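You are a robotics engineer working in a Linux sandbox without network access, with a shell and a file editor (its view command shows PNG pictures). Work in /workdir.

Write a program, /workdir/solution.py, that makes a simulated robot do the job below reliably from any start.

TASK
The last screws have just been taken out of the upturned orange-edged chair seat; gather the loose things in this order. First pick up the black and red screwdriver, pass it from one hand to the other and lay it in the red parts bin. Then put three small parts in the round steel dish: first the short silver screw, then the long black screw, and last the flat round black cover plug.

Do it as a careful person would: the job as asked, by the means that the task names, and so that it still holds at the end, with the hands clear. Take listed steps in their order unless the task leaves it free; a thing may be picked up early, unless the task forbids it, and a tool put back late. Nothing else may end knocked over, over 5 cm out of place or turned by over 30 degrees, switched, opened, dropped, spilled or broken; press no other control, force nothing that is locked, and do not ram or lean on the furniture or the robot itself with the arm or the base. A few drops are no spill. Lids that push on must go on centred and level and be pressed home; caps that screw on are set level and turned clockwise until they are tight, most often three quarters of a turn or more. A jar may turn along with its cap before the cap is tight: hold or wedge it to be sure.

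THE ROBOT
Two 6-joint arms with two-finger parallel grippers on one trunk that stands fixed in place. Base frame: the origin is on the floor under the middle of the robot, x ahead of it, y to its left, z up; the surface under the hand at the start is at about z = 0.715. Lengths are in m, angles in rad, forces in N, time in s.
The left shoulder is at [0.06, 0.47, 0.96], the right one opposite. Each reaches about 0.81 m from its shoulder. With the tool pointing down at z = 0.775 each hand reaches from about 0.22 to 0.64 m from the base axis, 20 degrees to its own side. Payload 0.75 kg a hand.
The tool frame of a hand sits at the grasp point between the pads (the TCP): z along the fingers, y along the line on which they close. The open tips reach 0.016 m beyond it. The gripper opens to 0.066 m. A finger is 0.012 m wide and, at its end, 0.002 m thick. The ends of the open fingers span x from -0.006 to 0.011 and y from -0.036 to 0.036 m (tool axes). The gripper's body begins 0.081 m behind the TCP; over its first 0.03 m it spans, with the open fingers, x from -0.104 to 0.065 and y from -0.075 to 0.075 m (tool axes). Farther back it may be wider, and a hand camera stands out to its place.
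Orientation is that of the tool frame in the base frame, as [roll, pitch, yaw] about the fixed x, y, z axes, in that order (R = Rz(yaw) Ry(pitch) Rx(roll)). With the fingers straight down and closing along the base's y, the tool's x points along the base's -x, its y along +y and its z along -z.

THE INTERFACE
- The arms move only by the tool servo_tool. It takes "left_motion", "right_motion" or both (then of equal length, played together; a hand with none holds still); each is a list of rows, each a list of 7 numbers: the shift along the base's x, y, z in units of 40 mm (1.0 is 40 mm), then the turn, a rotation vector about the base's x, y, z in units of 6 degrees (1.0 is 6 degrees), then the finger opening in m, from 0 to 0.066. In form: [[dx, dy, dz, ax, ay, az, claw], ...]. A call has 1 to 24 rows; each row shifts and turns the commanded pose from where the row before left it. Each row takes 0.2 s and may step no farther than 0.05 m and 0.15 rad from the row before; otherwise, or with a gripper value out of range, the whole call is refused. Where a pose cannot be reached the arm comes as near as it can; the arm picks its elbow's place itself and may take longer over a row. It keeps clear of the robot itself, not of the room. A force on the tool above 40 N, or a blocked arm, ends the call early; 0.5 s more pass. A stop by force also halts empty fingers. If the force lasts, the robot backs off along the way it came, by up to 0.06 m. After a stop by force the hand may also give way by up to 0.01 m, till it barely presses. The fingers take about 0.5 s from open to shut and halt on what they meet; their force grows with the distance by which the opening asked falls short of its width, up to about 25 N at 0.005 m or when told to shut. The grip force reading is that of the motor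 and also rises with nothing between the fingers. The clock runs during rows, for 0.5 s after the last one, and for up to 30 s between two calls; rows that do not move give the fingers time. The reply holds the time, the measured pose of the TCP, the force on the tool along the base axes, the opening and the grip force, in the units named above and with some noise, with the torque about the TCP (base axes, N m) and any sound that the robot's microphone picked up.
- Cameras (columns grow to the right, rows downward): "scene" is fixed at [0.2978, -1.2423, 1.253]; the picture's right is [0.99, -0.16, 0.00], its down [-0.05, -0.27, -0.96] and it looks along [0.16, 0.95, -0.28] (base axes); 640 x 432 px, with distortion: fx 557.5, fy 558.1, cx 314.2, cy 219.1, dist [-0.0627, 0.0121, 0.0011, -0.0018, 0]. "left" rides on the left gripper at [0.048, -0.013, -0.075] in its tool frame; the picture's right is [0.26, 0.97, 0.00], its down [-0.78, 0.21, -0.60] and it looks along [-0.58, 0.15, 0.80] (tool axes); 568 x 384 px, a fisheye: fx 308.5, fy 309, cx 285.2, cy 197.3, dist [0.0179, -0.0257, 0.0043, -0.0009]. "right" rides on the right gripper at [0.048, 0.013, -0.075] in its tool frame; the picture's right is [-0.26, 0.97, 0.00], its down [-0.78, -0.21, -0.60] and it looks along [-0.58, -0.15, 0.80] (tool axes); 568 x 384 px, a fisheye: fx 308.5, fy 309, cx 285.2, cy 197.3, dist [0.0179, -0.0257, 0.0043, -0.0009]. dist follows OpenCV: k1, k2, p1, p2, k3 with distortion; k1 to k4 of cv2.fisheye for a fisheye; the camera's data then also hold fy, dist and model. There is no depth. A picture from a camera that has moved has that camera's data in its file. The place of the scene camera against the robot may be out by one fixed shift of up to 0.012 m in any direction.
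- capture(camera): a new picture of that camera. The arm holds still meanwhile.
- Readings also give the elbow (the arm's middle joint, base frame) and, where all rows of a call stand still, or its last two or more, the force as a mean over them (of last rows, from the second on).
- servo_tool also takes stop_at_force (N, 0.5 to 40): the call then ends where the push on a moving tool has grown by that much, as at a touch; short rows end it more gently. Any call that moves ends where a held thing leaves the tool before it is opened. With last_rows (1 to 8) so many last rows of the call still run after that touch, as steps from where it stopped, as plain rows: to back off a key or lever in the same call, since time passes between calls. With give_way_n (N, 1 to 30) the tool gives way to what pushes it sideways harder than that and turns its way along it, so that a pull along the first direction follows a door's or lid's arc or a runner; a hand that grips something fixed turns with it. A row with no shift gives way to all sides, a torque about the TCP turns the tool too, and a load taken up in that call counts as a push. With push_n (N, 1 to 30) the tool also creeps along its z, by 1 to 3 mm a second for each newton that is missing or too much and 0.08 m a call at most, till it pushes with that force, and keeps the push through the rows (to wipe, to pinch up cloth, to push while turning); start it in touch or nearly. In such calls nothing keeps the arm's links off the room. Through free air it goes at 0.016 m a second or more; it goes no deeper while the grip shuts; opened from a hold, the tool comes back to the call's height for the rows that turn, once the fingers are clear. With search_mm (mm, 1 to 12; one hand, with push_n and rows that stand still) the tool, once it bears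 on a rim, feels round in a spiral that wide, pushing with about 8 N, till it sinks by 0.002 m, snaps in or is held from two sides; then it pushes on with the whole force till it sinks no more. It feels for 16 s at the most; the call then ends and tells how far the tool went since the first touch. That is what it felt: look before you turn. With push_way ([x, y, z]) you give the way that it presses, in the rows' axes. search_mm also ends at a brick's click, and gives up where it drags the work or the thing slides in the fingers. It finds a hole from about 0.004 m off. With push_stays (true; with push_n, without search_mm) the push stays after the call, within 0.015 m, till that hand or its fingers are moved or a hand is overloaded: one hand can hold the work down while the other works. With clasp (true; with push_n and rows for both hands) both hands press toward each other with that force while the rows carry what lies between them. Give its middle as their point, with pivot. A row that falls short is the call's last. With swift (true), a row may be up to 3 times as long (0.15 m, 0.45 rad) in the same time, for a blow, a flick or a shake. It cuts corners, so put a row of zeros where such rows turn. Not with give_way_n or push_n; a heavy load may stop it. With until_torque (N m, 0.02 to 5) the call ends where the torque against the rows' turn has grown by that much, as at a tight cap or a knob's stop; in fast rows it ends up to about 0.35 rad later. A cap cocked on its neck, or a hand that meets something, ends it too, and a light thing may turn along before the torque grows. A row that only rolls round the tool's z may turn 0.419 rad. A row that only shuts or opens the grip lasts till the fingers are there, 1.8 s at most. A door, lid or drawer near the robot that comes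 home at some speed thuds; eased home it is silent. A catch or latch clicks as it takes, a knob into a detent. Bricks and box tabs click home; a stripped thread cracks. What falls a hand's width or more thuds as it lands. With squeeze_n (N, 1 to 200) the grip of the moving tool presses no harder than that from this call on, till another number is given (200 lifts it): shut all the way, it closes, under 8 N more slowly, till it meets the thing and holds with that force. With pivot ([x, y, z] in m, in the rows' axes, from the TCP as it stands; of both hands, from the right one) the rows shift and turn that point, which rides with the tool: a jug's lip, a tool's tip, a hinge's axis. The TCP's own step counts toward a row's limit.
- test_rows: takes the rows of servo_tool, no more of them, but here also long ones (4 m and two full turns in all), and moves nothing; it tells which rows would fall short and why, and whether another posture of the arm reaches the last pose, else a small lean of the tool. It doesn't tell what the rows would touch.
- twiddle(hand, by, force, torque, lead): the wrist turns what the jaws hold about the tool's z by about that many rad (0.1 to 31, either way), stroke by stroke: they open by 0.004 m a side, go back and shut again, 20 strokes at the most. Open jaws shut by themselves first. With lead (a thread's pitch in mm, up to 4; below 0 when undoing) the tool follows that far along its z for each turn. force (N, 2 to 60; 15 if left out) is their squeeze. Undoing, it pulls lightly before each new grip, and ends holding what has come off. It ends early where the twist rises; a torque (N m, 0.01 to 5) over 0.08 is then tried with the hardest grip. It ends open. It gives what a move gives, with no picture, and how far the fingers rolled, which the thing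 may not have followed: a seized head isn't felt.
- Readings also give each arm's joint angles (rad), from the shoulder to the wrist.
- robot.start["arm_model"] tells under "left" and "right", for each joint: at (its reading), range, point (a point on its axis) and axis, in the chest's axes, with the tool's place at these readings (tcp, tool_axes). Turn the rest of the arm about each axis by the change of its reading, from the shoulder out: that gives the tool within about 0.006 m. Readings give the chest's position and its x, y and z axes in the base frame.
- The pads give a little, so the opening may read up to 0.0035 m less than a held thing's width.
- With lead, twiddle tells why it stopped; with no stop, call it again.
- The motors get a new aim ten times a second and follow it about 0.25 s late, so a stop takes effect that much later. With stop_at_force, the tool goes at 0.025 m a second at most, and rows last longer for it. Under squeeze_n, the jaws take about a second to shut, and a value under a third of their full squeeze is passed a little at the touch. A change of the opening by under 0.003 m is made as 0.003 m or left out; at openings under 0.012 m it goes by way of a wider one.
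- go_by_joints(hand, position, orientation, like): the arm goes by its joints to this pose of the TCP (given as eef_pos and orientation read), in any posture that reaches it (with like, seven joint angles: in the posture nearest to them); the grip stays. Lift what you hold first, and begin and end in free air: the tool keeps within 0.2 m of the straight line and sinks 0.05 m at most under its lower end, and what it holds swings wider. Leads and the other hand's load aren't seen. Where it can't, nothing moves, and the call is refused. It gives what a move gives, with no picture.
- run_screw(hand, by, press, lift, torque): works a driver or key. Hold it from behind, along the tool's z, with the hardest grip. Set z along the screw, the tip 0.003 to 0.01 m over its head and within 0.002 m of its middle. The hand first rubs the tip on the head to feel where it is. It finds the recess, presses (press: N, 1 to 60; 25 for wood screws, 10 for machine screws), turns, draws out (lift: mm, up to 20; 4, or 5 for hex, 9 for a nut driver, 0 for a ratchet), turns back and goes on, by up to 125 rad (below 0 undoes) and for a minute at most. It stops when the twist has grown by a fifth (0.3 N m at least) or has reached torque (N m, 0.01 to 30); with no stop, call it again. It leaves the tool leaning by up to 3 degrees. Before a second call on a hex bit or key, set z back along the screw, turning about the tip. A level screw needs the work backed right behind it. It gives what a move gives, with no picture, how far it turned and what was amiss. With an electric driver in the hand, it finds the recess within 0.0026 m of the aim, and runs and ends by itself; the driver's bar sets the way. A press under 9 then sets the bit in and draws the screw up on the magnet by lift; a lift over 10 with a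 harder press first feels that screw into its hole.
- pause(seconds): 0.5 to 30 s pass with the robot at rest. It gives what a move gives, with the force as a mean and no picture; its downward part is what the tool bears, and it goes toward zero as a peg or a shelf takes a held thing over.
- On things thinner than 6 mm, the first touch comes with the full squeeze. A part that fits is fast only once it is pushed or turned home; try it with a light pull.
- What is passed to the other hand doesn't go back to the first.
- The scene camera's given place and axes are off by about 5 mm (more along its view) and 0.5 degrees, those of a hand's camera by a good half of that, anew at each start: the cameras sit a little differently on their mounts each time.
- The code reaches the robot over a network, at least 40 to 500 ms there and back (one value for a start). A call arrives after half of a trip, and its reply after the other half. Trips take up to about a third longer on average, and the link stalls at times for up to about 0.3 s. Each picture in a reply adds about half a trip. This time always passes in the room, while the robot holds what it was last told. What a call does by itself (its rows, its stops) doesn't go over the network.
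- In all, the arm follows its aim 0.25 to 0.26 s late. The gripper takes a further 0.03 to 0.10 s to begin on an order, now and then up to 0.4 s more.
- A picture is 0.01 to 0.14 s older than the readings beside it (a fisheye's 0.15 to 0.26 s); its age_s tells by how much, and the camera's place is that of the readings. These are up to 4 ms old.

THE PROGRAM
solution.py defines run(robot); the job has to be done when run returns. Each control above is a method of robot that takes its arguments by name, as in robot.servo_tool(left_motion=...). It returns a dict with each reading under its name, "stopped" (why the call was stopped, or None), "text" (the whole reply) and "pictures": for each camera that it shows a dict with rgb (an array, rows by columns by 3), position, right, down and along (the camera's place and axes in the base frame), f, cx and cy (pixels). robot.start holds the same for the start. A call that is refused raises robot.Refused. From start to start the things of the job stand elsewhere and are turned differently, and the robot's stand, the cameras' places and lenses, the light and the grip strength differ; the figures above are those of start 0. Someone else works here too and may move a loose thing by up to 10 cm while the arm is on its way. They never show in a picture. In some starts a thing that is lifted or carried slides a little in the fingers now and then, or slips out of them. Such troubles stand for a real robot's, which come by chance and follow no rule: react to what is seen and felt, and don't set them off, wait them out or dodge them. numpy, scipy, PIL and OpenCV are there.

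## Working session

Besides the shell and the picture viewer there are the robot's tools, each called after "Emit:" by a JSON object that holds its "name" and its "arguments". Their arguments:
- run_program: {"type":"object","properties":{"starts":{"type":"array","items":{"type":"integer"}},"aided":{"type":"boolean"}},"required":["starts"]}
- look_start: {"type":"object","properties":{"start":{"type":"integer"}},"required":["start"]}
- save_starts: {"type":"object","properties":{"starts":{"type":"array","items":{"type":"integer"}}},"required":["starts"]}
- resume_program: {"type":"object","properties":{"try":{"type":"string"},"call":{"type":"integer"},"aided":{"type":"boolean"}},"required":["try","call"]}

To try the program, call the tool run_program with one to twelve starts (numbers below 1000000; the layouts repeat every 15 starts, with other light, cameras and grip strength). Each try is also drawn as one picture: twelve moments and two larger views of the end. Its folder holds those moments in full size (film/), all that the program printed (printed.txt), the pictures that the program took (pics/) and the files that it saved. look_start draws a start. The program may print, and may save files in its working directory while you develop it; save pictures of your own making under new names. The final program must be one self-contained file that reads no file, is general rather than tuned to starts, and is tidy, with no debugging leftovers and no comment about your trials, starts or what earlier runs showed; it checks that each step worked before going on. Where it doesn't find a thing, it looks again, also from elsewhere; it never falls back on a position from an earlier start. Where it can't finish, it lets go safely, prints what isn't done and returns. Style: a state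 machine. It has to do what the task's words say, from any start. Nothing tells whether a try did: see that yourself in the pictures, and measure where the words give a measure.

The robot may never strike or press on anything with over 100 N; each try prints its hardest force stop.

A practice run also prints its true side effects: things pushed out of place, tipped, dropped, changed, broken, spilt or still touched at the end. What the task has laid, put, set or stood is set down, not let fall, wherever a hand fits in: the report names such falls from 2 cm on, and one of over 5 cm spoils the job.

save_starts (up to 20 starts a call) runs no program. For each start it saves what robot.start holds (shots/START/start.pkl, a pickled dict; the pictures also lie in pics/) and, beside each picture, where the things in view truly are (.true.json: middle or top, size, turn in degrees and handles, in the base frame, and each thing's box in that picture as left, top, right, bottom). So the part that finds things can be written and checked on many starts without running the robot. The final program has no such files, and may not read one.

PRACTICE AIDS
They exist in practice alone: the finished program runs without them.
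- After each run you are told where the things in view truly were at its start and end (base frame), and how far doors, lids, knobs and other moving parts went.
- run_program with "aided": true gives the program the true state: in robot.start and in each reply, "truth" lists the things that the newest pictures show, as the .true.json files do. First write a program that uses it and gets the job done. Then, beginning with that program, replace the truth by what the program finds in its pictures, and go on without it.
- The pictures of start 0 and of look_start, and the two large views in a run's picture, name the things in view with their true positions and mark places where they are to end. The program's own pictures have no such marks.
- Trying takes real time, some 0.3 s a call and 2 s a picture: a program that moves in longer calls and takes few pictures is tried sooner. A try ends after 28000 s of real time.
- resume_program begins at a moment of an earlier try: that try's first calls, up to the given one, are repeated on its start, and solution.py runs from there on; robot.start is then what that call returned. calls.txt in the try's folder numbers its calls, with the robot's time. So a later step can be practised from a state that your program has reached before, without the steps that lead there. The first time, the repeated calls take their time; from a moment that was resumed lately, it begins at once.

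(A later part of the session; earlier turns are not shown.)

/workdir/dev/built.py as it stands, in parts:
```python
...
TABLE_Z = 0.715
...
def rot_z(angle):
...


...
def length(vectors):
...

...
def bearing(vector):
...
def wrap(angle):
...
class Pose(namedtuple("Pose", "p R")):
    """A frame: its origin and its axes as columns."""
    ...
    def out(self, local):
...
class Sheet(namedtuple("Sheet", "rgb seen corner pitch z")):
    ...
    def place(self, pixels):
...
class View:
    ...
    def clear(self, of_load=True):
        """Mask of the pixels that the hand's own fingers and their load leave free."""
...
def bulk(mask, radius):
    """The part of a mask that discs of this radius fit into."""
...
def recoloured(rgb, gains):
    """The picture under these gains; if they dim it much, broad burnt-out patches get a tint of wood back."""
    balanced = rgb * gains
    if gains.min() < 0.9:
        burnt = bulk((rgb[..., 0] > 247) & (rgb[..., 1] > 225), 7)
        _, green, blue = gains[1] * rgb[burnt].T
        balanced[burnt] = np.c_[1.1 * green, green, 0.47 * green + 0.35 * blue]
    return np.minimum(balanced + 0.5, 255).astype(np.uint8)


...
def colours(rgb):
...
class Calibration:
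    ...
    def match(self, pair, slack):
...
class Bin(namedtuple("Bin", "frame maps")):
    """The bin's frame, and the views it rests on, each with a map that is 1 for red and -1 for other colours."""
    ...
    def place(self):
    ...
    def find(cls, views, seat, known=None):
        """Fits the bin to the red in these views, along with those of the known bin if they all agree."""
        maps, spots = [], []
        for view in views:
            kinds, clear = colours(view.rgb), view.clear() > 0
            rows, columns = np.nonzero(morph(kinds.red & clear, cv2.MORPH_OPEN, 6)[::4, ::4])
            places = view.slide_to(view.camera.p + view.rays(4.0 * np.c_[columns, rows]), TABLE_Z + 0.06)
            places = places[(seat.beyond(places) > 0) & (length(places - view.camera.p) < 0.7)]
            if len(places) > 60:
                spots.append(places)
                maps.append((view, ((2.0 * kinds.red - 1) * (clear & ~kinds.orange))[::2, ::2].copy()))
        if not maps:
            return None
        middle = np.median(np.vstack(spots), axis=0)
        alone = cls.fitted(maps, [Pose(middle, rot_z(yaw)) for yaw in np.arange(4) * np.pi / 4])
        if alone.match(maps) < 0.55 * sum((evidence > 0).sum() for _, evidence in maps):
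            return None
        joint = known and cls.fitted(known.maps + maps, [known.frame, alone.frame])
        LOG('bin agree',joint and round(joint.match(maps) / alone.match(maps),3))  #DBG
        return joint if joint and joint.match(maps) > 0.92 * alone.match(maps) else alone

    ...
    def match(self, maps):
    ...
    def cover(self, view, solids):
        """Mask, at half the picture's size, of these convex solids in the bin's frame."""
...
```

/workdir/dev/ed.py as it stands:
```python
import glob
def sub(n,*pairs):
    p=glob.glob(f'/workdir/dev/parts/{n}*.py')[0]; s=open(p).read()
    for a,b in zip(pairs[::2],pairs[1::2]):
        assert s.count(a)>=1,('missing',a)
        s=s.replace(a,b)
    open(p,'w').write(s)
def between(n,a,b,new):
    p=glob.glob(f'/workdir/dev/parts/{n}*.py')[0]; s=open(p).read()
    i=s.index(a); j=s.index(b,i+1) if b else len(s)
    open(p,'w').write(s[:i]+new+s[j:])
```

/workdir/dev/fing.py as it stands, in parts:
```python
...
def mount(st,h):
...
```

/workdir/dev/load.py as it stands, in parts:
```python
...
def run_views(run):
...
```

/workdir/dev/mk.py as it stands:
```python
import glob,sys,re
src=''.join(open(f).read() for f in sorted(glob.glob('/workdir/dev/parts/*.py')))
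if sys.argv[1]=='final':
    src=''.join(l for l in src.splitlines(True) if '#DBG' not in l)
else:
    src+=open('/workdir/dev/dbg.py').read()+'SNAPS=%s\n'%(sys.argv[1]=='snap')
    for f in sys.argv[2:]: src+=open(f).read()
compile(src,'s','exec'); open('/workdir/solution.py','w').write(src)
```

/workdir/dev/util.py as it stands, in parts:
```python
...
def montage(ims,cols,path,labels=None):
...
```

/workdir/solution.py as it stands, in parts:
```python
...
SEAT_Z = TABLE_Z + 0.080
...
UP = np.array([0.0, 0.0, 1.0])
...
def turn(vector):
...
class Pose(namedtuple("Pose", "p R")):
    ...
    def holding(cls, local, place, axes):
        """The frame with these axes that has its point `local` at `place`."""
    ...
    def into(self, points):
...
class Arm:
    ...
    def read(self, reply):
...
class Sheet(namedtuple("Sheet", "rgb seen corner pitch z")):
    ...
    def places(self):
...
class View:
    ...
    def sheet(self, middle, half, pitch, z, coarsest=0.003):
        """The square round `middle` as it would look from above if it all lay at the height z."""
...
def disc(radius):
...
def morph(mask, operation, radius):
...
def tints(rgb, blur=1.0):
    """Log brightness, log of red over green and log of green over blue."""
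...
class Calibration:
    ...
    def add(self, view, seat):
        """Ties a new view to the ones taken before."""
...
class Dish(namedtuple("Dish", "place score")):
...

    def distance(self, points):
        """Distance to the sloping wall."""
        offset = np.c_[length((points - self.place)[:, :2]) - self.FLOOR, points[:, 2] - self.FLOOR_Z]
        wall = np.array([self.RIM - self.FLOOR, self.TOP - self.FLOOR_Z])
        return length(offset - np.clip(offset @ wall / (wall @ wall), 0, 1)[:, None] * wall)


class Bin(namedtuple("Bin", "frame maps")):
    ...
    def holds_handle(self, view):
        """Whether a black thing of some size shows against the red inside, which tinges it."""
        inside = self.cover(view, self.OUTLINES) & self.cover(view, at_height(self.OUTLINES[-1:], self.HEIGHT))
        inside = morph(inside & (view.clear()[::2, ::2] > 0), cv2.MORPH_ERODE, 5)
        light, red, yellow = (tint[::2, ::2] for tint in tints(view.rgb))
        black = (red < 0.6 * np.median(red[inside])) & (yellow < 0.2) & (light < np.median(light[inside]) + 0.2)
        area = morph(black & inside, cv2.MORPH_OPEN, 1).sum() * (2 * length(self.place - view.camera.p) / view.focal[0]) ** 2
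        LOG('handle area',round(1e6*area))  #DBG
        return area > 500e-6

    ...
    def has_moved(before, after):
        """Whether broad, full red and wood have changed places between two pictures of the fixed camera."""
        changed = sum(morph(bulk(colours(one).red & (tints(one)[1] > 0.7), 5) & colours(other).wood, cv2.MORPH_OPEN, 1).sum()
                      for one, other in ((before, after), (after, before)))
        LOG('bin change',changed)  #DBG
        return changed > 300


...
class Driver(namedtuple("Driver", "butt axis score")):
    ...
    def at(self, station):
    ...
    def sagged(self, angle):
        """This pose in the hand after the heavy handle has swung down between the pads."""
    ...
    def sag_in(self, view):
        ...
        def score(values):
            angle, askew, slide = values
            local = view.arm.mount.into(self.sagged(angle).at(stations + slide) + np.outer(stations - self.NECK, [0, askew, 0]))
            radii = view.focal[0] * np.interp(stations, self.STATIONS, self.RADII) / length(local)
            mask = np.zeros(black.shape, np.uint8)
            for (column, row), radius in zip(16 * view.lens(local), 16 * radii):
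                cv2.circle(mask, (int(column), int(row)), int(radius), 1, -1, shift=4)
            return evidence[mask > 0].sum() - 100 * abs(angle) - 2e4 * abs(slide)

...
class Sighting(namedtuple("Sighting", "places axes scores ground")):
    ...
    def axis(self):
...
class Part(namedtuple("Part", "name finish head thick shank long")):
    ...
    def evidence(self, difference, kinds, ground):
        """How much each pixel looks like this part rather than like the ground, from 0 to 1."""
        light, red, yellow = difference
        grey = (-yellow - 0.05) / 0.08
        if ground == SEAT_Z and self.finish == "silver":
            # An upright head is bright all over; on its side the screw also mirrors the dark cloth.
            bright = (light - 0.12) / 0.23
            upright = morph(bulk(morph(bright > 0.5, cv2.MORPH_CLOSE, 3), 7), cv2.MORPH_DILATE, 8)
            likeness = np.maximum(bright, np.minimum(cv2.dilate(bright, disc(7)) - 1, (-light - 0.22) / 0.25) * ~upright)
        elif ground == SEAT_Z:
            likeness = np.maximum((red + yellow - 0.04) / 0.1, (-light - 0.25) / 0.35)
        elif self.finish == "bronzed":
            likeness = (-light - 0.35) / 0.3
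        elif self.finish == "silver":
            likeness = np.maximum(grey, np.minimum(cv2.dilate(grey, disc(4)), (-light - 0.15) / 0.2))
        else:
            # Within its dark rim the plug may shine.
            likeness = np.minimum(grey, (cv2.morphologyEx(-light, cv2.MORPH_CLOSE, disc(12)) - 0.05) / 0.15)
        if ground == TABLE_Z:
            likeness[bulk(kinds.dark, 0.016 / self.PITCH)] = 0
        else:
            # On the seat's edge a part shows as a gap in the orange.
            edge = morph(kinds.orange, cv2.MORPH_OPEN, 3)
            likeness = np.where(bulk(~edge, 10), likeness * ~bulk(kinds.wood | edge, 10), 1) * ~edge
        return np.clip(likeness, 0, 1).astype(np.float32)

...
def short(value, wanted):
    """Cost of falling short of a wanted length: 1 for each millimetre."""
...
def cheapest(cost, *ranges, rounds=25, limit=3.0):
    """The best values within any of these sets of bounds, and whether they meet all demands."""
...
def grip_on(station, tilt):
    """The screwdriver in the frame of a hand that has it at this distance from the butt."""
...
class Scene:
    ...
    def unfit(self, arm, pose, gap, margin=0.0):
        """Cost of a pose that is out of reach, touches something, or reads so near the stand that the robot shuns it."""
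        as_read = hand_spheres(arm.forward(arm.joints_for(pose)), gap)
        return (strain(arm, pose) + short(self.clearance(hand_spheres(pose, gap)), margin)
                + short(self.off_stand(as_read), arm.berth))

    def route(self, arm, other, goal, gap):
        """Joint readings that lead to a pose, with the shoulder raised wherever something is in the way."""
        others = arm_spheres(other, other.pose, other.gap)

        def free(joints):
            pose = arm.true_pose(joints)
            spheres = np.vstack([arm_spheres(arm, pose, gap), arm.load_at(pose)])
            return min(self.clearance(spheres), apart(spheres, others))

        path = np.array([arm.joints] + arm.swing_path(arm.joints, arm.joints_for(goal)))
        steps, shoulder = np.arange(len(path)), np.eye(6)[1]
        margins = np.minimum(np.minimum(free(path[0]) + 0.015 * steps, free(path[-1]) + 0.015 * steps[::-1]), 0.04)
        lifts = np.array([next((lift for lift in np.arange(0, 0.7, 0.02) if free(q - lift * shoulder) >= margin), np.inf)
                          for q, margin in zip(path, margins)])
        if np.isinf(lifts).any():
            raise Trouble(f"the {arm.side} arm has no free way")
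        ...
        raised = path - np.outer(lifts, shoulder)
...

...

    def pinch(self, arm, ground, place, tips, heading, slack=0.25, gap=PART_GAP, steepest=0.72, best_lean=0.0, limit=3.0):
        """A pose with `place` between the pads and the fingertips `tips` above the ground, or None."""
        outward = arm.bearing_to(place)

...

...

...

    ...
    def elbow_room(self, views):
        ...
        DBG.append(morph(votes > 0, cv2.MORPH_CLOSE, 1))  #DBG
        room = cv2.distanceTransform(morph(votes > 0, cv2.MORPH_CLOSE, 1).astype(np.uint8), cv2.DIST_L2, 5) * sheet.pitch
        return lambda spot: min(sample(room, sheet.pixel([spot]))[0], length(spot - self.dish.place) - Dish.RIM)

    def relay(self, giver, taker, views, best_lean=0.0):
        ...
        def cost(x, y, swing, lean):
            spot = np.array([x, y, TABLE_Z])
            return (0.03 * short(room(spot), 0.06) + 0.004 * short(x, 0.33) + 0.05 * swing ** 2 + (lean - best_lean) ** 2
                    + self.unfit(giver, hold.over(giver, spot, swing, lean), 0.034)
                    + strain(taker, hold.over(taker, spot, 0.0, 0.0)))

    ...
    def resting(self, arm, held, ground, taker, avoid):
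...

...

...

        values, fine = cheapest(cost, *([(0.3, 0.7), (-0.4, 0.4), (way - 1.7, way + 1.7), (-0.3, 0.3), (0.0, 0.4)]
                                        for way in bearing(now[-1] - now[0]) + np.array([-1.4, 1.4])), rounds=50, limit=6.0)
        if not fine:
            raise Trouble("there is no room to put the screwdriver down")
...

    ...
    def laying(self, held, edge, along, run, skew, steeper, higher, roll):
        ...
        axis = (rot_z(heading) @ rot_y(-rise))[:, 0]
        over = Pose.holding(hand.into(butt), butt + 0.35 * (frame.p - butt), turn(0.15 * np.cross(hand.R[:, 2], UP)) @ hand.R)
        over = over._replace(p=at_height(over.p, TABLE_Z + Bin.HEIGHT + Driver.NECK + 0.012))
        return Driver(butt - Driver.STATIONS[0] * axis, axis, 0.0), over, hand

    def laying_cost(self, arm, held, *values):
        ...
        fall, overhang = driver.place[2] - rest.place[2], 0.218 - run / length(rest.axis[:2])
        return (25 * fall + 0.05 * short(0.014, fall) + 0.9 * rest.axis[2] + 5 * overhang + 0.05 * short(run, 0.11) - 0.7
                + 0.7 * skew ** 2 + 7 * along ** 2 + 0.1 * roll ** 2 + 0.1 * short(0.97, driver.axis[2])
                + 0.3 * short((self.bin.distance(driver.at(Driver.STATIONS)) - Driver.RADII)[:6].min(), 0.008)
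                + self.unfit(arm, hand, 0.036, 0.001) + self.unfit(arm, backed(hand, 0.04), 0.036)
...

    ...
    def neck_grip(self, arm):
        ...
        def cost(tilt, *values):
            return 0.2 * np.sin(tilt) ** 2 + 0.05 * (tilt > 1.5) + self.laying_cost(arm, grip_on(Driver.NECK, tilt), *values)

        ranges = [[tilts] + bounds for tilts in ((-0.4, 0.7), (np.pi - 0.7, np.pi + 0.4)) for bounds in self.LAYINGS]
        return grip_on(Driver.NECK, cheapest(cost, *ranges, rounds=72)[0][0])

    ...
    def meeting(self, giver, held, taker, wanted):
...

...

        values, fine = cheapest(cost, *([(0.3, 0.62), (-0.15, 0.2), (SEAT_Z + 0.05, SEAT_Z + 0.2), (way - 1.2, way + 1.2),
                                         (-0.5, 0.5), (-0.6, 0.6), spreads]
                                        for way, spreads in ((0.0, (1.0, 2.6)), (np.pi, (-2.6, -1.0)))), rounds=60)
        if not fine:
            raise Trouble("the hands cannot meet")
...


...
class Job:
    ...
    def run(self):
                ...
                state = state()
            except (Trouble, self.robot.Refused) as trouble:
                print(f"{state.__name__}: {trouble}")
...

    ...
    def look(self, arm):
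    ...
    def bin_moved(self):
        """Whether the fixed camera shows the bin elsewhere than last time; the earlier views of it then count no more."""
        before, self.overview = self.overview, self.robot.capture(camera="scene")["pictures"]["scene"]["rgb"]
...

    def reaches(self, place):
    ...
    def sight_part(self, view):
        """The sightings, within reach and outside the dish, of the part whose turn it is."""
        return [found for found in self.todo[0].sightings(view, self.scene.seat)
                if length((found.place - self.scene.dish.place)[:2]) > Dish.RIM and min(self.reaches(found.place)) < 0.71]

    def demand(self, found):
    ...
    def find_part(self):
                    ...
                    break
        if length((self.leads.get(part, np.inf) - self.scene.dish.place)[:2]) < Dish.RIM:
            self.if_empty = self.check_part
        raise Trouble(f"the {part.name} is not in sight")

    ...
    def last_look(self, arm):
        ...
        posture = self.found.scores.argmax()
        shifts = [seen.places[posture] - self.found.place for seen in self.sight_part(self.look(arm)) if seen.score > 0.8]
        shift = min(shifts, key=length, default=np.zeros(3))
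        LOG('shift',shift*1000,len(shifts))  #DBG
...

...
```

View /workdir/runs/040_start73/film.png

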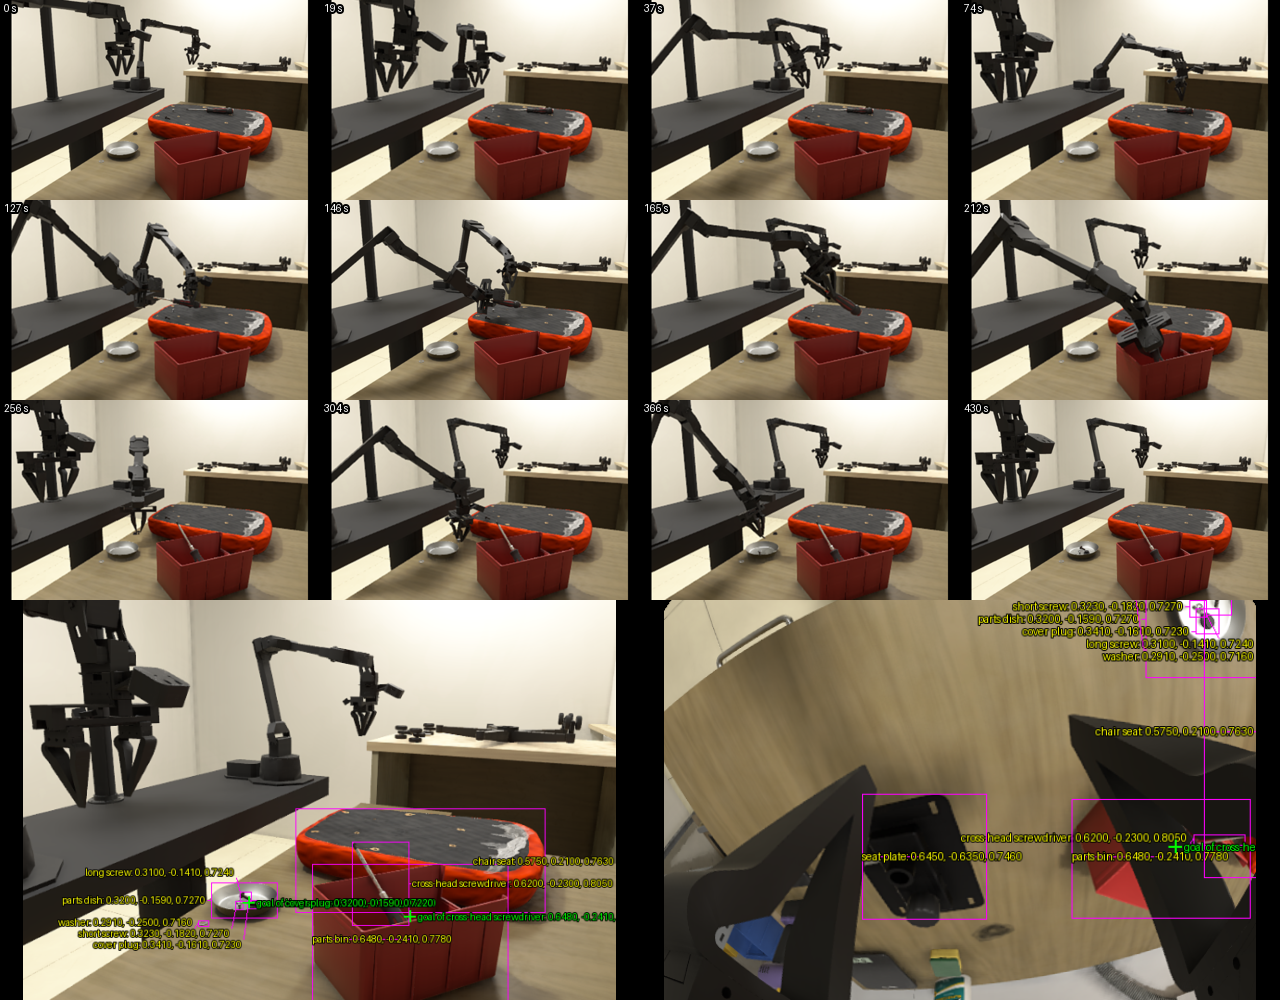

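```bash
cd /workdir/dev && export OMP_NUM_THREADS=1 && cat > t55.py <<'E'
from load import *
from built import *
arms,views,seat=run_views('040_start73'); ims=[];lab=[]
true=Bin(Pose(np.array([0.639,-0.237,TABLE_Z]),rot_z(np.radians(138))),[])
b=Bin.find(views[:11],seat); print(b.place,np.degrees(bearing(b.frame.R[:,0])))
for k in (6,7,14,15,16,17):
    v=views[k]; m=colours(v.rgb).red; im=v.rgb.copy(); cv2.drawContours(im,cv2.findContours(m.astype(np.uint8),1,1)[0],-1,(0,255,0),1)
    cv2.drawContours(im,[2*c for c in cv2.findContours(true.cover(v,Bin.OUTLINES).astype(np.uint8),1,1)[0]],-1,(0,0,255),1)
    cv2.drawContours(im,cv2.findContours(v.clear(),1,1)[0],-1,(255,255,255),1)
    ims.append(im); lab.append(str(k))
    if k>11:
        n=Bin.find([v],seat,b); b=n or b; print(k,n and (b.place,np.degrees(bearing(b.frame.R[:,0]))))
montage(ims,3,'m.png',lab)
E
python t55.py
```

```text
bin agree None
[ 0.6475 -0.2324  0.715 ] 138.14968071607362
bin agree 0.611
14 (array([ 0.7009, -0.1715,  0.715 ]), np.float64(-40.69091252275598))
15 None
bin agree 0.892
16 (array([ 0.6723, -0.2355,  0.715 ]), np.float64(140.29842998548796))
bin agree 0.935
17 (array([ 0.6816, -0.2133,  0.715 ]), np.float64(134.10215130793273))
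```

View /workdir/dev/m.png

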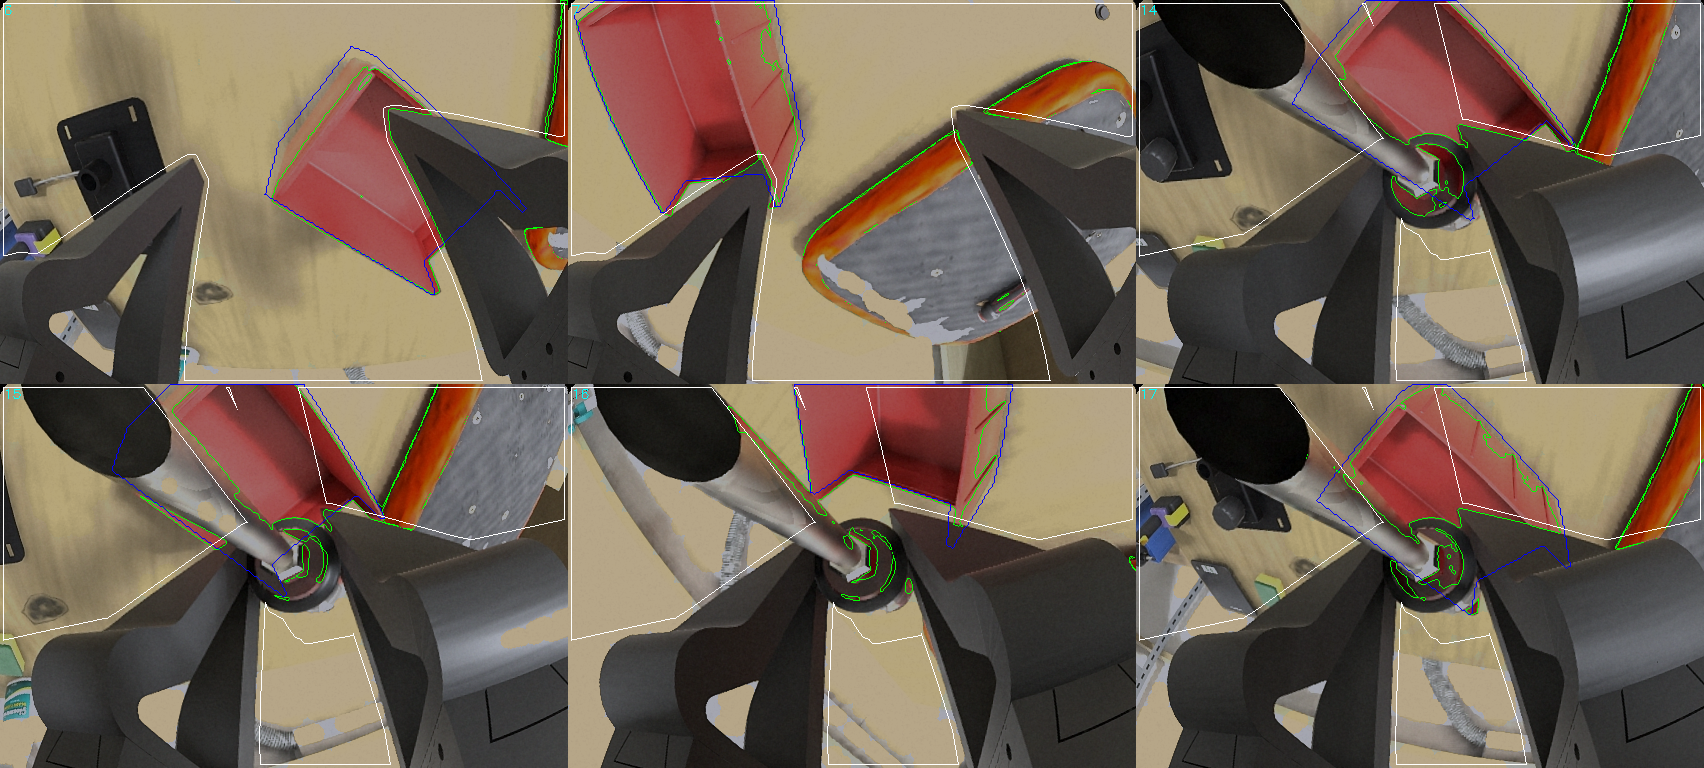

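```bash
cd /workdir/dev && export OMP_NUM_THREADS=1 && python - <<'E'
from ed import *
sub('20','''    """The picture under these gains; if they dim it much, broad burnt-out patches get a tint of wood back."""
    balanced = rgb * gains
    if gains.min() < 0.9:
        burnt = bulk((rgb[..., 0] > 247) & (rgb[..., 1] > 225), 7)
''','''    """The picture under these gains; if they dim it much, burnt-out red and wood get some of their tint back."""
    balanced = rgb * gains
    if gains.min() < 0.9:
        clipped = rgb[..., 0] > 247
        balanced[clipped & (rgb[..., 1] < 210), 0] *= 1.25
        burnt = bulk(clipped & (rgb[..., 1] > 225), 7)
''')
sub('40',"round(joint.match(maps) / alone.match(maps),3))","(round(joint.match(maps) / alone.match(maps),3),alone.match(maps)-joint.match(maps)))")
E
python t55.py; cd ../runs; for d in 02[3-9]*_start* 03*_start* 040*; do awk -v d=$d '/bin change/{c=$NF} /bin agree/{ if ($NF!="None" && $NF<0.95) print d,"change",c,"agree",$NF}' $d/log.txt; done 2>/dev/null; grep -ah "bin change" 02[3-9]*/log.txt 0[34]*/log.txt | awk '{print $NF}' | sort -n | uniq -c | awk '{printf "%s×%s ",$2,$1}'
```

```text
bin agree None
[ 0.6487 -0.2331  0.715 ] 138.31377277803483
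bin agree (np.float64(0.62), np.float64(672.0))
14 (array([ 0.6975, -0.1743,  0.715 ]), np.float64(-40.65001045053738))
15 None
bin agree (np.float64(0.988), np.float64(36.0))
16 (array([ 0.7034, -0.1731,  0.715 ]), np.float64(-42.859345353711674))
bin agree (np.float64(0.937), np.float64(98.0))
17 (array([ 0.6961, -0.1822,  0.715 ]), np.float64(137.0502340239907))
031_start61 change 0 agree 0.773
040_start73 change 0 agree 0.616
040_start73 change 0 agree 0.853
0×111 5×3 11×2 251×1 260×1 1804×1 
```

```bash
cd /workdir/dev && export OMP_NUM_THREADS=1 && cat > t56.py <<'E'
from load import *
from built import *
ims=[];lab=[]
for run,ks in (('040_start73',(14,15,17)),('031_start61',(14,15,16))):
  arms,views,seat=run_views(run)
  b=Bin.find(views[:11],seat)
  for k in ks:
    v=views[k]; kinds=colours(v.rgb); ev=(2.0*kinds.red-1)*((v.clear()>0)&~kinds.orange)
    im=(v.rgb*0.6).astype(np.uint8); im[ev>0]=(255,255,255); im[ev<0]//=3
    a=Bin.find([v],seat)
    for q,c in ((b,(0,0,255)),(a,(0,255,0))):
        if q: cv2.drawContours(im,[2*c for c in cv2.findContours(q.cover(v,Bin.OUTLINES).astype(np.uint8),1,1)[0]],-1,c,1)
    ims.append(im); lab.append(str(k))
montage(ims,3,'m.png',lab)
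E
python t56.py >/dev/null
```

```text
(no output)
```

View /workdir/dev/m.png

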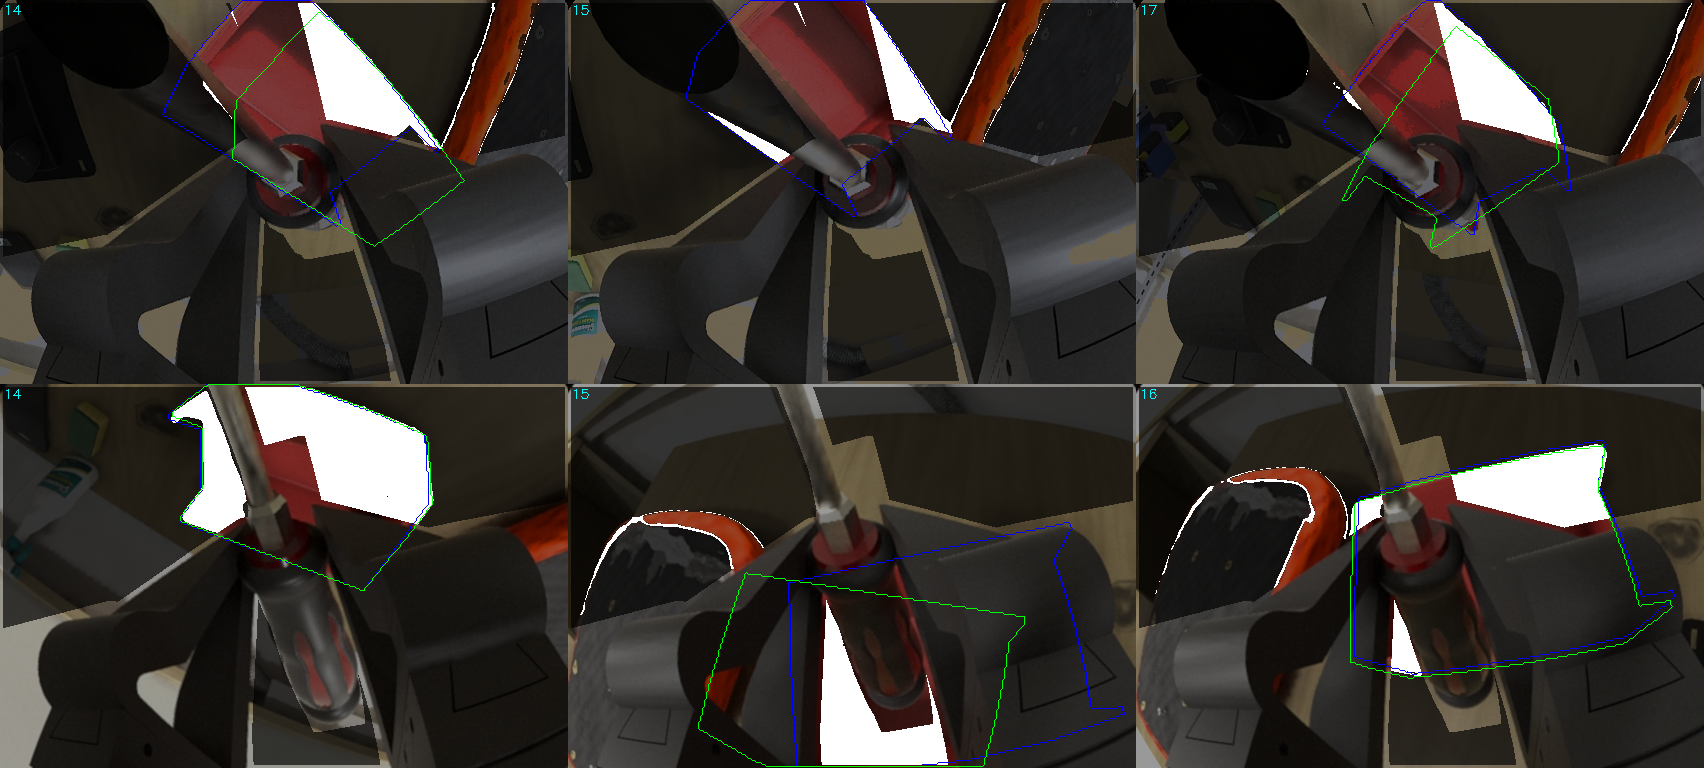

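```bash
cd /workdir/dev && export OMP_NUM_THREADS=1 && cat > t57.py <<'E'
from load import *
from built import *
import built
for run in sys.argv[1:]:
    arms,views,seat=run_views(run); out=[]
    built.LOG=lambda *a: out.append('a%.2f'%a[1][0]) if a[1] else 0
    b=b0=Bin.find(views[:11],seat)
    for k,v in enumerate(views):
        if v.arm.side=='right' and len(v.load)>5:
            n=Bin.find([v],seat,b); b=n or b
            out.append('%d:%s'%(k,n and '%.0fmm,%.0fdeg,%d'%(1000*length(b.place-b0.place),np.degrees(wrap(bearing(b.frame.R[:,0])-bearing(b0.frame.R[:,0]))),len(b.maps))))
    print(run,b0.place[:2].round(3),' '.join(out),flush=True)
E
python - <<'E'
from ed import *
sub('40','''                maps.append((view, ((2.0 * kinds.red - 1) * (clear & ~kinds.orange))[::2, ::2].copy()))
''','''                # Grey may be a held thing that has shifted in front of the bin.
                against = np.where(kinds.wood | (len(view.load) == 0), -1.0, -0.05)
                maps.append((view, (np.where(kinds.red, 1.0, against) * (clear & ~kinds.orange))[::2, ::2].copy()))
''','joint.match(maps) > 0.92 * alone.match(maps) else','joint.match(maps) > 0.92 * alone.match(maps) - 100 else')
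E
grep -al "bin change [0-9][0-9][0-9]" ../runs/0[234]*/log.txt; (python t57.py 040_start73 031_start61 040_start88 040_start90 040_start100 039_start83 039_start85 & python t57.py 039_start73 031_start64 040_start87 039_start82 039_start80 $(grep -al "bin change [0-9][0-9][0-9]" ../runs/0[234]*/log.txt | cut -d/ -f3); wait)
```

```text
../runs/031_start61/log.txt
../runs/039_start80/log.txt
039_start73 [ 0.648 -0.234] a0.99 14:1mm,0deg,9 a0.99 15:1mm,0deg,10 a1.00 16:1mm,0deg,11
040_start73 [ 0.649 -0.233] a1.00 14:1mm,0deg,9 a0.86 15:1mm,-0deg,10 a1.02 16:1mm,-0deg,11 a0.94 17:1mm,-0deg,12 a1.00 18:2mm,0deg,13 a1.03 19:2mm,0deg,14
031_start64 [ 0.692 -0.317] a0.99 18:0mm,0deg,7 a0.96 19:0mm,0deg,8 a1.01 20:0mm,0deg,9
040_start87 [ 0.607 -0.269] a0.99 14:1mm,1deg,9 a0.93 15:1mm,0deg,10 a0.99 16:4mm,1deg,11
031_start61 [ 0.768 -0.253] a1.00 14:3mm,-0deg,7 a1.00 15:3mm,-0deg,8 a0.95 16:4mm,-1deg,9 a0.79 22:21mm,4deg,1 a1.00 23:22mm,3deg,2 a0.99 24:21mm,3deg,3 a1.00 25:21mm,4deg,4 a0.99 26:21mm,4deg,5 a0.99 27:21mm,4deg,6 a0.98 28:20mm,4deg,7 a0.94 29:20mm,3deg,8
039_start82 [ 0.63  -0.231] a0.99 14:1mm,0deg,9 a1.47 15:4mm,-1deg,10 a0.98 16:5mm,-2deg,11
040_start88 [ 0.645 -0.236] a1.00 14:1mm,0deg,9 a1.00 15:1mm,0deg,10 a1.00 16:1mm,0deg,11
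039_start80 [ 0.693 -0.329] a0.99 14:2mm,1deg,8 a0.98 15:3mm,0deg,9 a1.00 16:5mm,-0deg,10
040_start90 [ 0.687 -0.231] a0.99 14:2mm,1deg,7 a1.03 15:2mm,1deg,8 a1.00 16:2mm,1deg,9
040_start100 [ 0.684 -0.264] a0.99 14:2mm,0deg,7 a0.98 15:2mm,0deg,8 a1.00 16:2mm,0deg,9
031_start61 [ 0.768 -0.253] a1.00 14:3mm,-0deg,7 a1.00 15:3mm,-0deg,8 a0.95 16:4mm,-1deg,9 a0.79 22:21mm,4deg,1 a1.00 23:22mm,3deg,2 a0.99 24:21mm,3deg,3 a1.00 25:21mm,4deg,4 a0.99 26:21mm,4deg,5 a0.99 27:21mm,4deg,6 a0.98 28:20mm,4deg,7 a0.94 29:20mm,3deg,8
039_start83 [ 0.738 -0.207] a1.00 16:1mm,0deg,8 a1.06 17:1mm,0deg,9 a0.94 18:1mm,0deg,10
039_start80 [ 0.693 -0.329] a0.99 14:2mm,1deg,8 a0.98 15:3mm,0deg,9 a1.00 16:5mm,-0deg,10
039_start85 [ 0.684 -0.264] a0.99 14:3mm,-1deg,7 a0.97 15:3mm,0deg,8 a0.97 16:3mm,0deg,9
```

```bash
cd /workdir/dev && export OMP_NUM_THREADS=1 && sed 's/b=b0=Bin.find(views\[:11\],seat)/b0=Bin.find(views[:11],seat); b=Bin(b0.frame.shifted(np.array([-.05,.04,0])),[])/' t57.py > t58.py; (python t58.py 040_start73 031_start61 040_start88 040_start90 040_start100  & python t58.py 039_start83 039_start85 031_start64 040_start87 039_start82 039_start80; wait) | cut -c1-200
```

```text
039_start83 [ 0.738 -0.207] a1.00 16:2mm,0deg,1 a1.06 17:2mm,0deg,2 a0.99 18:6mm,0deg,3
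040_start73 [ 0.649 -0.233] a1.00 14:5mm,-0deg,1 a0.97 15:44mm,-180deg,2 a0.97 16:43mm,-0deg,3 a0.97 17:7mm,-0deg,4 a0.99 18:6mm,-0deg,5 a1.05 19:5mm,-0deg,6
039_start85 [ 0.684 -0.264] a1.00 14:5mm,-1deg,1 a0.99 15:6mm,1deg,2 a1.00 16:6mm,0deg,3
031_start64 [ 0.692 -0.317] a1.00 18:1mm,1deg,1 a0.98 19:2mm,1deg,2 a1.04 20:3mm,1deg,3
040_start87 [ 0.607 -0.269] a1.00 14:2mm,1deg,1 a0.99 15:3mm,1deg,2 a1.00 16:4mm,1deg,3
031_start61 [ 0.768 -0.253] a1.00 14:2mm,-1deg,1 a1.00 15:2mm,-1deg,2 a0.99 16:6mm,-1deg,3 a0.78 22:21mm,4deg,1 a1.00 23:22mm,3deg,2 a0.99 24:21mm,3deg,3 a1.00 25:21mm,4deg,4 a0.99 26:21mm,4deg,5 a0.9
039_start82 [ 0.63  -0.231] a1.00 14:3mm,-1deg,1 a1.53 15:5mm,-1deg,2 a1.00 16:6mm,-2deg,3
040_start88 [ 0.645 -0.236] a1.00 14:1mm,-0deg,1 a1.00 15:1mm,0deg,2 a1.00 16:1mm,0deg,3
039_start80 [ 0.693 -0.329] a1.00 14:5mm,-0deg,1 a1.00 15:5mm,-0deg,2 a1.00 16:5mm,-0deg,3
040_start90 [ 0.687 -0.231] a1.00 14:4mm,1deg,1 a1.01 15:3mm,2deg,2 a1.00 16:3mm,1deg,3
040_start100 [ 0.684 -0.264] a1.00 14:4mm,-0deg,1 a0.99 15:4mm,1deg,2 a0.99 16:4mm,1deg,3
```

```bash
cd /workdir/dev && cp -r parts parts_bak40 && python mk.py final && cd .. && wc -l solution.py && grep -n "DBG\|LOG\|SNAP\|open(\|pickle\|truth\|dbg" solution.py; awk 'length>120{print FILENAME":"FNR": "length}' solution.py; python - <<'E'
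import ast,re,collections
s=open('/workdir/solution.py').read(); t=ast.parse(s)
c=collections.Counter(re.findall(r'[A-Za-z_][A-Za-z_0-9]*',s))
names=set()
for n in ast.walk(t):
    if isinstance(n,(ast.FunctionDef,ast.ClassDef)): names.add(n.name)
    if isinstance(n,ast.Name) and isinstance(n.ctx,ast.Store): names.add(n.id)
    if isinstance(n,ast.Attribute) and isinstance(n.ctx,ast.Store): names.add(n.attr)
    if isinstance(n,ast.alias): names.add(n.asname or n.name)
print('once:',[n for n in names if c[n]<2])
for f in ast.walk(t):
    if isinstance(f,ast.FunctionDef):
        st={n.id for n in ast.walk(f) if isinstance(n,ast.Name) and isinstance(n.ctx,ast.Store)}|{a.arg for a in f.args.args}
        ld={n.id for n in ast.walk(f) if isinstance(n,ast.Name) and isinstance(n.ctx,ast.Load)}
        u=st-ld-{'_','self','cls'}
        if u: print(f.name,u)
E
grep -n "^\s*#" solution.py
```

```text
1857 solution.py
solution.py:780: 125
solution.py:790: 125
solution.py:893: 128
solution.py:1013: 121
solution.py:1180: 121
solution.py:1197: 121
solution.py:1222: 122
solution.py:1270: 121
solution.py:1279: 121
solution.py:1312: 124
solution.py:1331: 126
solution.py:1340: 121
solution.py:1353: 125
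solution.py:1381: 122
solution.py:1468: 122
solution.py:1706: 122
solution.py:1769: 122
once: []
33:# ---------------------------------------------------------------- geometry
117:# ---------------------------------------------------------------- arms
127:    # Joint zeros (6), place of the shoulder (3), scale of the links (1), turn of the camera (3).
129:    # How straight the elbow and the wrist may get, and how far plans keep from each joint's two ends.
306:# ---------------------------------------------------------------- pictures
480:# ---------------------------------------------------------------- the seat
518:# ---------------------------------------------------------------- calibration
660:# ---------------------------------------------------------------- the dish and the bin
715:    # Opposite corners of the two sides, the back, the low front and the ledge inside the back.
719:    # The inner top edges of the front, the back and the sides: bearing and distance from the middle, and height.
739:                # Grey may be a held thing that has shifted in front of the bin.
795:# ---------------------------------------------------------------- the screwdriver
926:# ---------------------------------------------------------------- the small parts
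962:    # Least and most by which a finish differs from the ground in brightness, redness and yellowness.
1010:            # An upright head is bright all over; on its side the screw also mirrors the dark cloth.
1021:            # Within its dark rim the plug may shine.
1026:            # On the seat's edge a part shows as a gap in the orange.
1080:# ---------------------------------------------------------------- planning
1317:    # For each edge of the bin: where along it the shaft rests, how far off the butt lies and how askew;
1318:    # then how much steeper and higher than at rest the screwdriver is let go, and the hand's roll about it.
1389:# ---------------------------------------------------------------- the job
1391:# Hand, place of the tool, swing off the line from the shoulder and lean, both in degrees.
1431:    # ------------------------------------------------------------ moving and looking
1540:    # ------------------------------------------------------------ states
1756:            # The very tips have caught the head, which lies flat on the ground: take the shank instead.
```

```bash
cd /workdir/dev && python - <<'E'
from ed import *
sub('40','''        area = morph(black & inside, cv2.MORPH_OPEN, 1).sum() * (2 * length(self.place - view.camera.p) / view.focal[0]) ** 2
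''','''        grain = 2 * length(self.place - view.camera.p) / view.focal[0]
        area = morph(black & inside, cv2.MORPH_OPEN, 1).sum() * grain ** 2
''','''        changed = sum(morph(bulk(colours(one).red & (tints(one)[1] > 0.7), 5) & colours(other).wood, cv2.MORPH_OPEN, 1).sum()
                      for one, other in ((before, after), (after, before)))
''','''        changed = 0
        for one, other in ((before, after), (after, before)):
            red = bulk(colours(one).red & (tints(one)[1] > 0.7), 5)
            changed += morph(red & colours(other).wood, cv2.MORPH_OPEN, 1).sum()
''','''            local = view.arm.mount.into(self.sagged(angle).at(stations + slide) + np.outer(stations - self.NECK, [0, askew, 0]))
''','''            points = self.sagged(angle).at(stations + slide) + np.outer(stations - self.NECK, [0, askew, 0])
            local = view.arm.mount.into(points)
''','''            likeness = np.maximum(bright, np.minimum(cv2.dilate(bright, disc(7)) - 1, (-light - 0.22) / 0.25) * ~upright)
''','''            mirroring = np.minimum(cv2.dilate(bright, disc(7)) - 1, (-light - 0.22) / 0.25)
            likeness = np.maximum(bright, mirroring * ~upright)
''')
sub('50','''        lifts = np.array([next((lift for lift in np.arange(0, 0.7, 0.02) if free(q - lift * shoulder) >= margin), np.inf)
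''','''        options = np.arange(0, 0.7, 0.02)
        lifts = np.array([next((lift for lift in options if free(q - lift * shoulder) >= margin), np.inf)
''','''    def pinch(self, arm, ground, place, tips, heading, slack=0.25, gap=PART_GAP, steepest=0.72, best_lean=0.0, limit=3.0):
''','''    def pinch(self, arm, ground, place, tips, heading, slack=0.25, gap=PART_GAP, steepest=0.72,
              best_lean=0.0, limit=3.0):
''','''Cost of a pose that is out of reach, touches something, or reads so near the stand that the robot shuns it.''',
'''Cost of a pose that is out of reach, touches something, or reads as too near the robot's stand.''',
'''        room = cv2.distanceTransform(morph(votes > 0, cv2.MORPH_CLOSE, 1).astype(np.uint8), cv2.DIST_L2, 5) * sheet.pitch
''','''        bare = morph(votes > 0, cv2.MORPH_CLOSE, 1)
        room = cv2.distanceTransform(bare.astype(np.uint8), cv2.DIST_L2, 5) * sheet.pitch
''','''            return (0.03 * short(room(spot), 0.06) + 0.004 * short(x, 0.33) + 0.05 * swing ** 2 + (lean - best_lean) ** 2
''','''            return (0.03 * short(room(spot), 0.06) + 0.004 * short(x, 0.33)
                    + 0.05 * swing ** 2 + (lean - best_lean) ** 2
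''','''        values, fine = cheapest(cost, *([(0.3, 0.7), (-0.4, 0.4), (way - 1.7, way + 1.7), (-0.3, 0.3), (0.0, 0.4)]
                                        for way in bearing(now[-1] - now[0]) + np.array([-1.4, 1.4])), rounds=50, limit=6.0)
''','''        ranges = [[(0.3, 0.7), (-0.4, 0.4), (way - 1.7, way + 1.7), (-0.3, 0.3), (0.0, 0.4)]
                  for way in bearing(now[-1] - now[0]) + np.array([-1.4, 1.4])]
        values, fine = cheapest(cost, *ranges, rounds=50, limit=6.0)
''','''        over = Pose.holding(hand.into(butt), butt + 0.35 * (frame.p - butt), turn(0.15 * np.cross(hand.R[:, 2], UP)) @ hand.R)
''','''        flatter = turn(0.15 * np.cross(hand.R[:, 2], UP)) @ hand.R
        over = Pose.holding(hand.into(butt), butt + 0.35 * (frame.p - butt), flatter)
''','''        return (25 * fall + 0.05 * short(0.014, fall) + 0.9 * rest.axis[2] + 5 * overhang + 0.05 * short(run, 0.11) - 0.7
''','''        return (25 * fall + 0.05 * short(0.014, fall)
                + 0.9 * rest.axis[2] + 5 * overhang + 0.05 * short(run, 0.11) - 0.7
''','''        ranges = [[tilts] + bounds for tilts in ((-0.4, 0.7), (np.pi - 0.7, np.pi + 0.4)) for bounds in self.LAYINGS]''','''        ranges = [[tilts] + bounds for tilts in ((-0.4, 0.7), (np.pi - 0.7, np.pi + 0.4)) for bounds in self.LAYINGS]''',
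'''            return 0.2 * np.sin(tilt) ** 2 + 0.05 * (tilt > 1.5) + self.laying_cost(arm, grip_on(Driver.NECK, tilt), *values)
''','''            held = grip_on(Driver.NECK, tilt)
            return 0.2 * np.sin(tilt) ** 2 + 0.05 * (tilt > 1.5) + self.laying_cost(arm, held, *values)
''','''        values, fine = cheapest(cost, *([(0.3, 0.62), (-0.15, 0.2), (SEAT_Z + 0.05, SEAT_Z + 0.2), (way - 1.2, way + 1.2),
                                         (-0.5, 0.5), (-0.6, 0.6), spreads]
                                        for way, spreads in ((0.0, (1.0, 2.6)), (np.pi, (-2.6, -1.0)))), rounds=60)
''','''        ranges = [[(0.3, 0.62), (-0.15, 0.2), (SEAT_Z + 0.05, SEAT_Z + 0.2), (way - 1.2, way + 1.2),
                   (-0.5, 0.5), (-0.6, 0.6), spreads] for way, spreads in ((0.0, (1.0, 2.6)), (np.pi, (-2.6, -1.0)))]
        values, fine = cheapest(cost, *ranges, rounds=60)
''')
sub('60','''Whether the fixed camera shows the bin elsewhere than last time; the earlier views of it then count no more.''','''Whether the fixed camera shows the bin elsewhere than last time; its earlier views then count no more.''',
'''                if length((found.place - self.scene.dish.place)[:2]) > Dish.RIM and min(self.reaches(found.place)) < 0.71]
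''','''                if not self.scene.dish.spans(found.place) and min(self.reaches(found.place)) < 0.71]
''','''        if length((self.leads.get(part, np.inf) - self.scene.dish.place)[:2]) < Dish.RIM:
''','''        if self.scene.dish.spans(self.leads.get(part, np.inf)):
''','''        shifts = [seen.places[posture] - self.found.place for seen in self.sight_part(self.look(arm)) if seen.score > 0.8]
''','''        sightings = self.sight_part(self.look(arm))
        shifts = [seen.places[posture] - self.found.place for seen in sightings if seen.score > 0.8]
''')
sub('40','''    def distance(self, points):
        """Distance to the sloping wall."""''','''    def spans(self, place):
        return length((place - self.place)[:2]) < self.RIM

    def distance(self, points):
        """Distance to the sloping wall."""''')
E
python mk.py final; awk 'length>120{print FNR": "length}' ../solution.py; cd ..; python -c "import solution"; rm -rf __pycache__; md5sum solution.py
```

```text
c90b2624e6131e243cbfb0b8438b9e32  solution.py
```

```bash
cd /workdir/dev && python - <<'E'
from ed import *
sub('60','except (Trouble, self.robot.Refused) as trouble:','except (Trouble, self.robot.Refused, np.linalg.LinAlgError, cv2.error) as trouble:')
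E
python mk.py final; md5sum ../solution.py; cp ../solution.py final_a.py
```

```text
6cf5ccef7b7fa623f7165d7e731e6d90  ../solution.py
```

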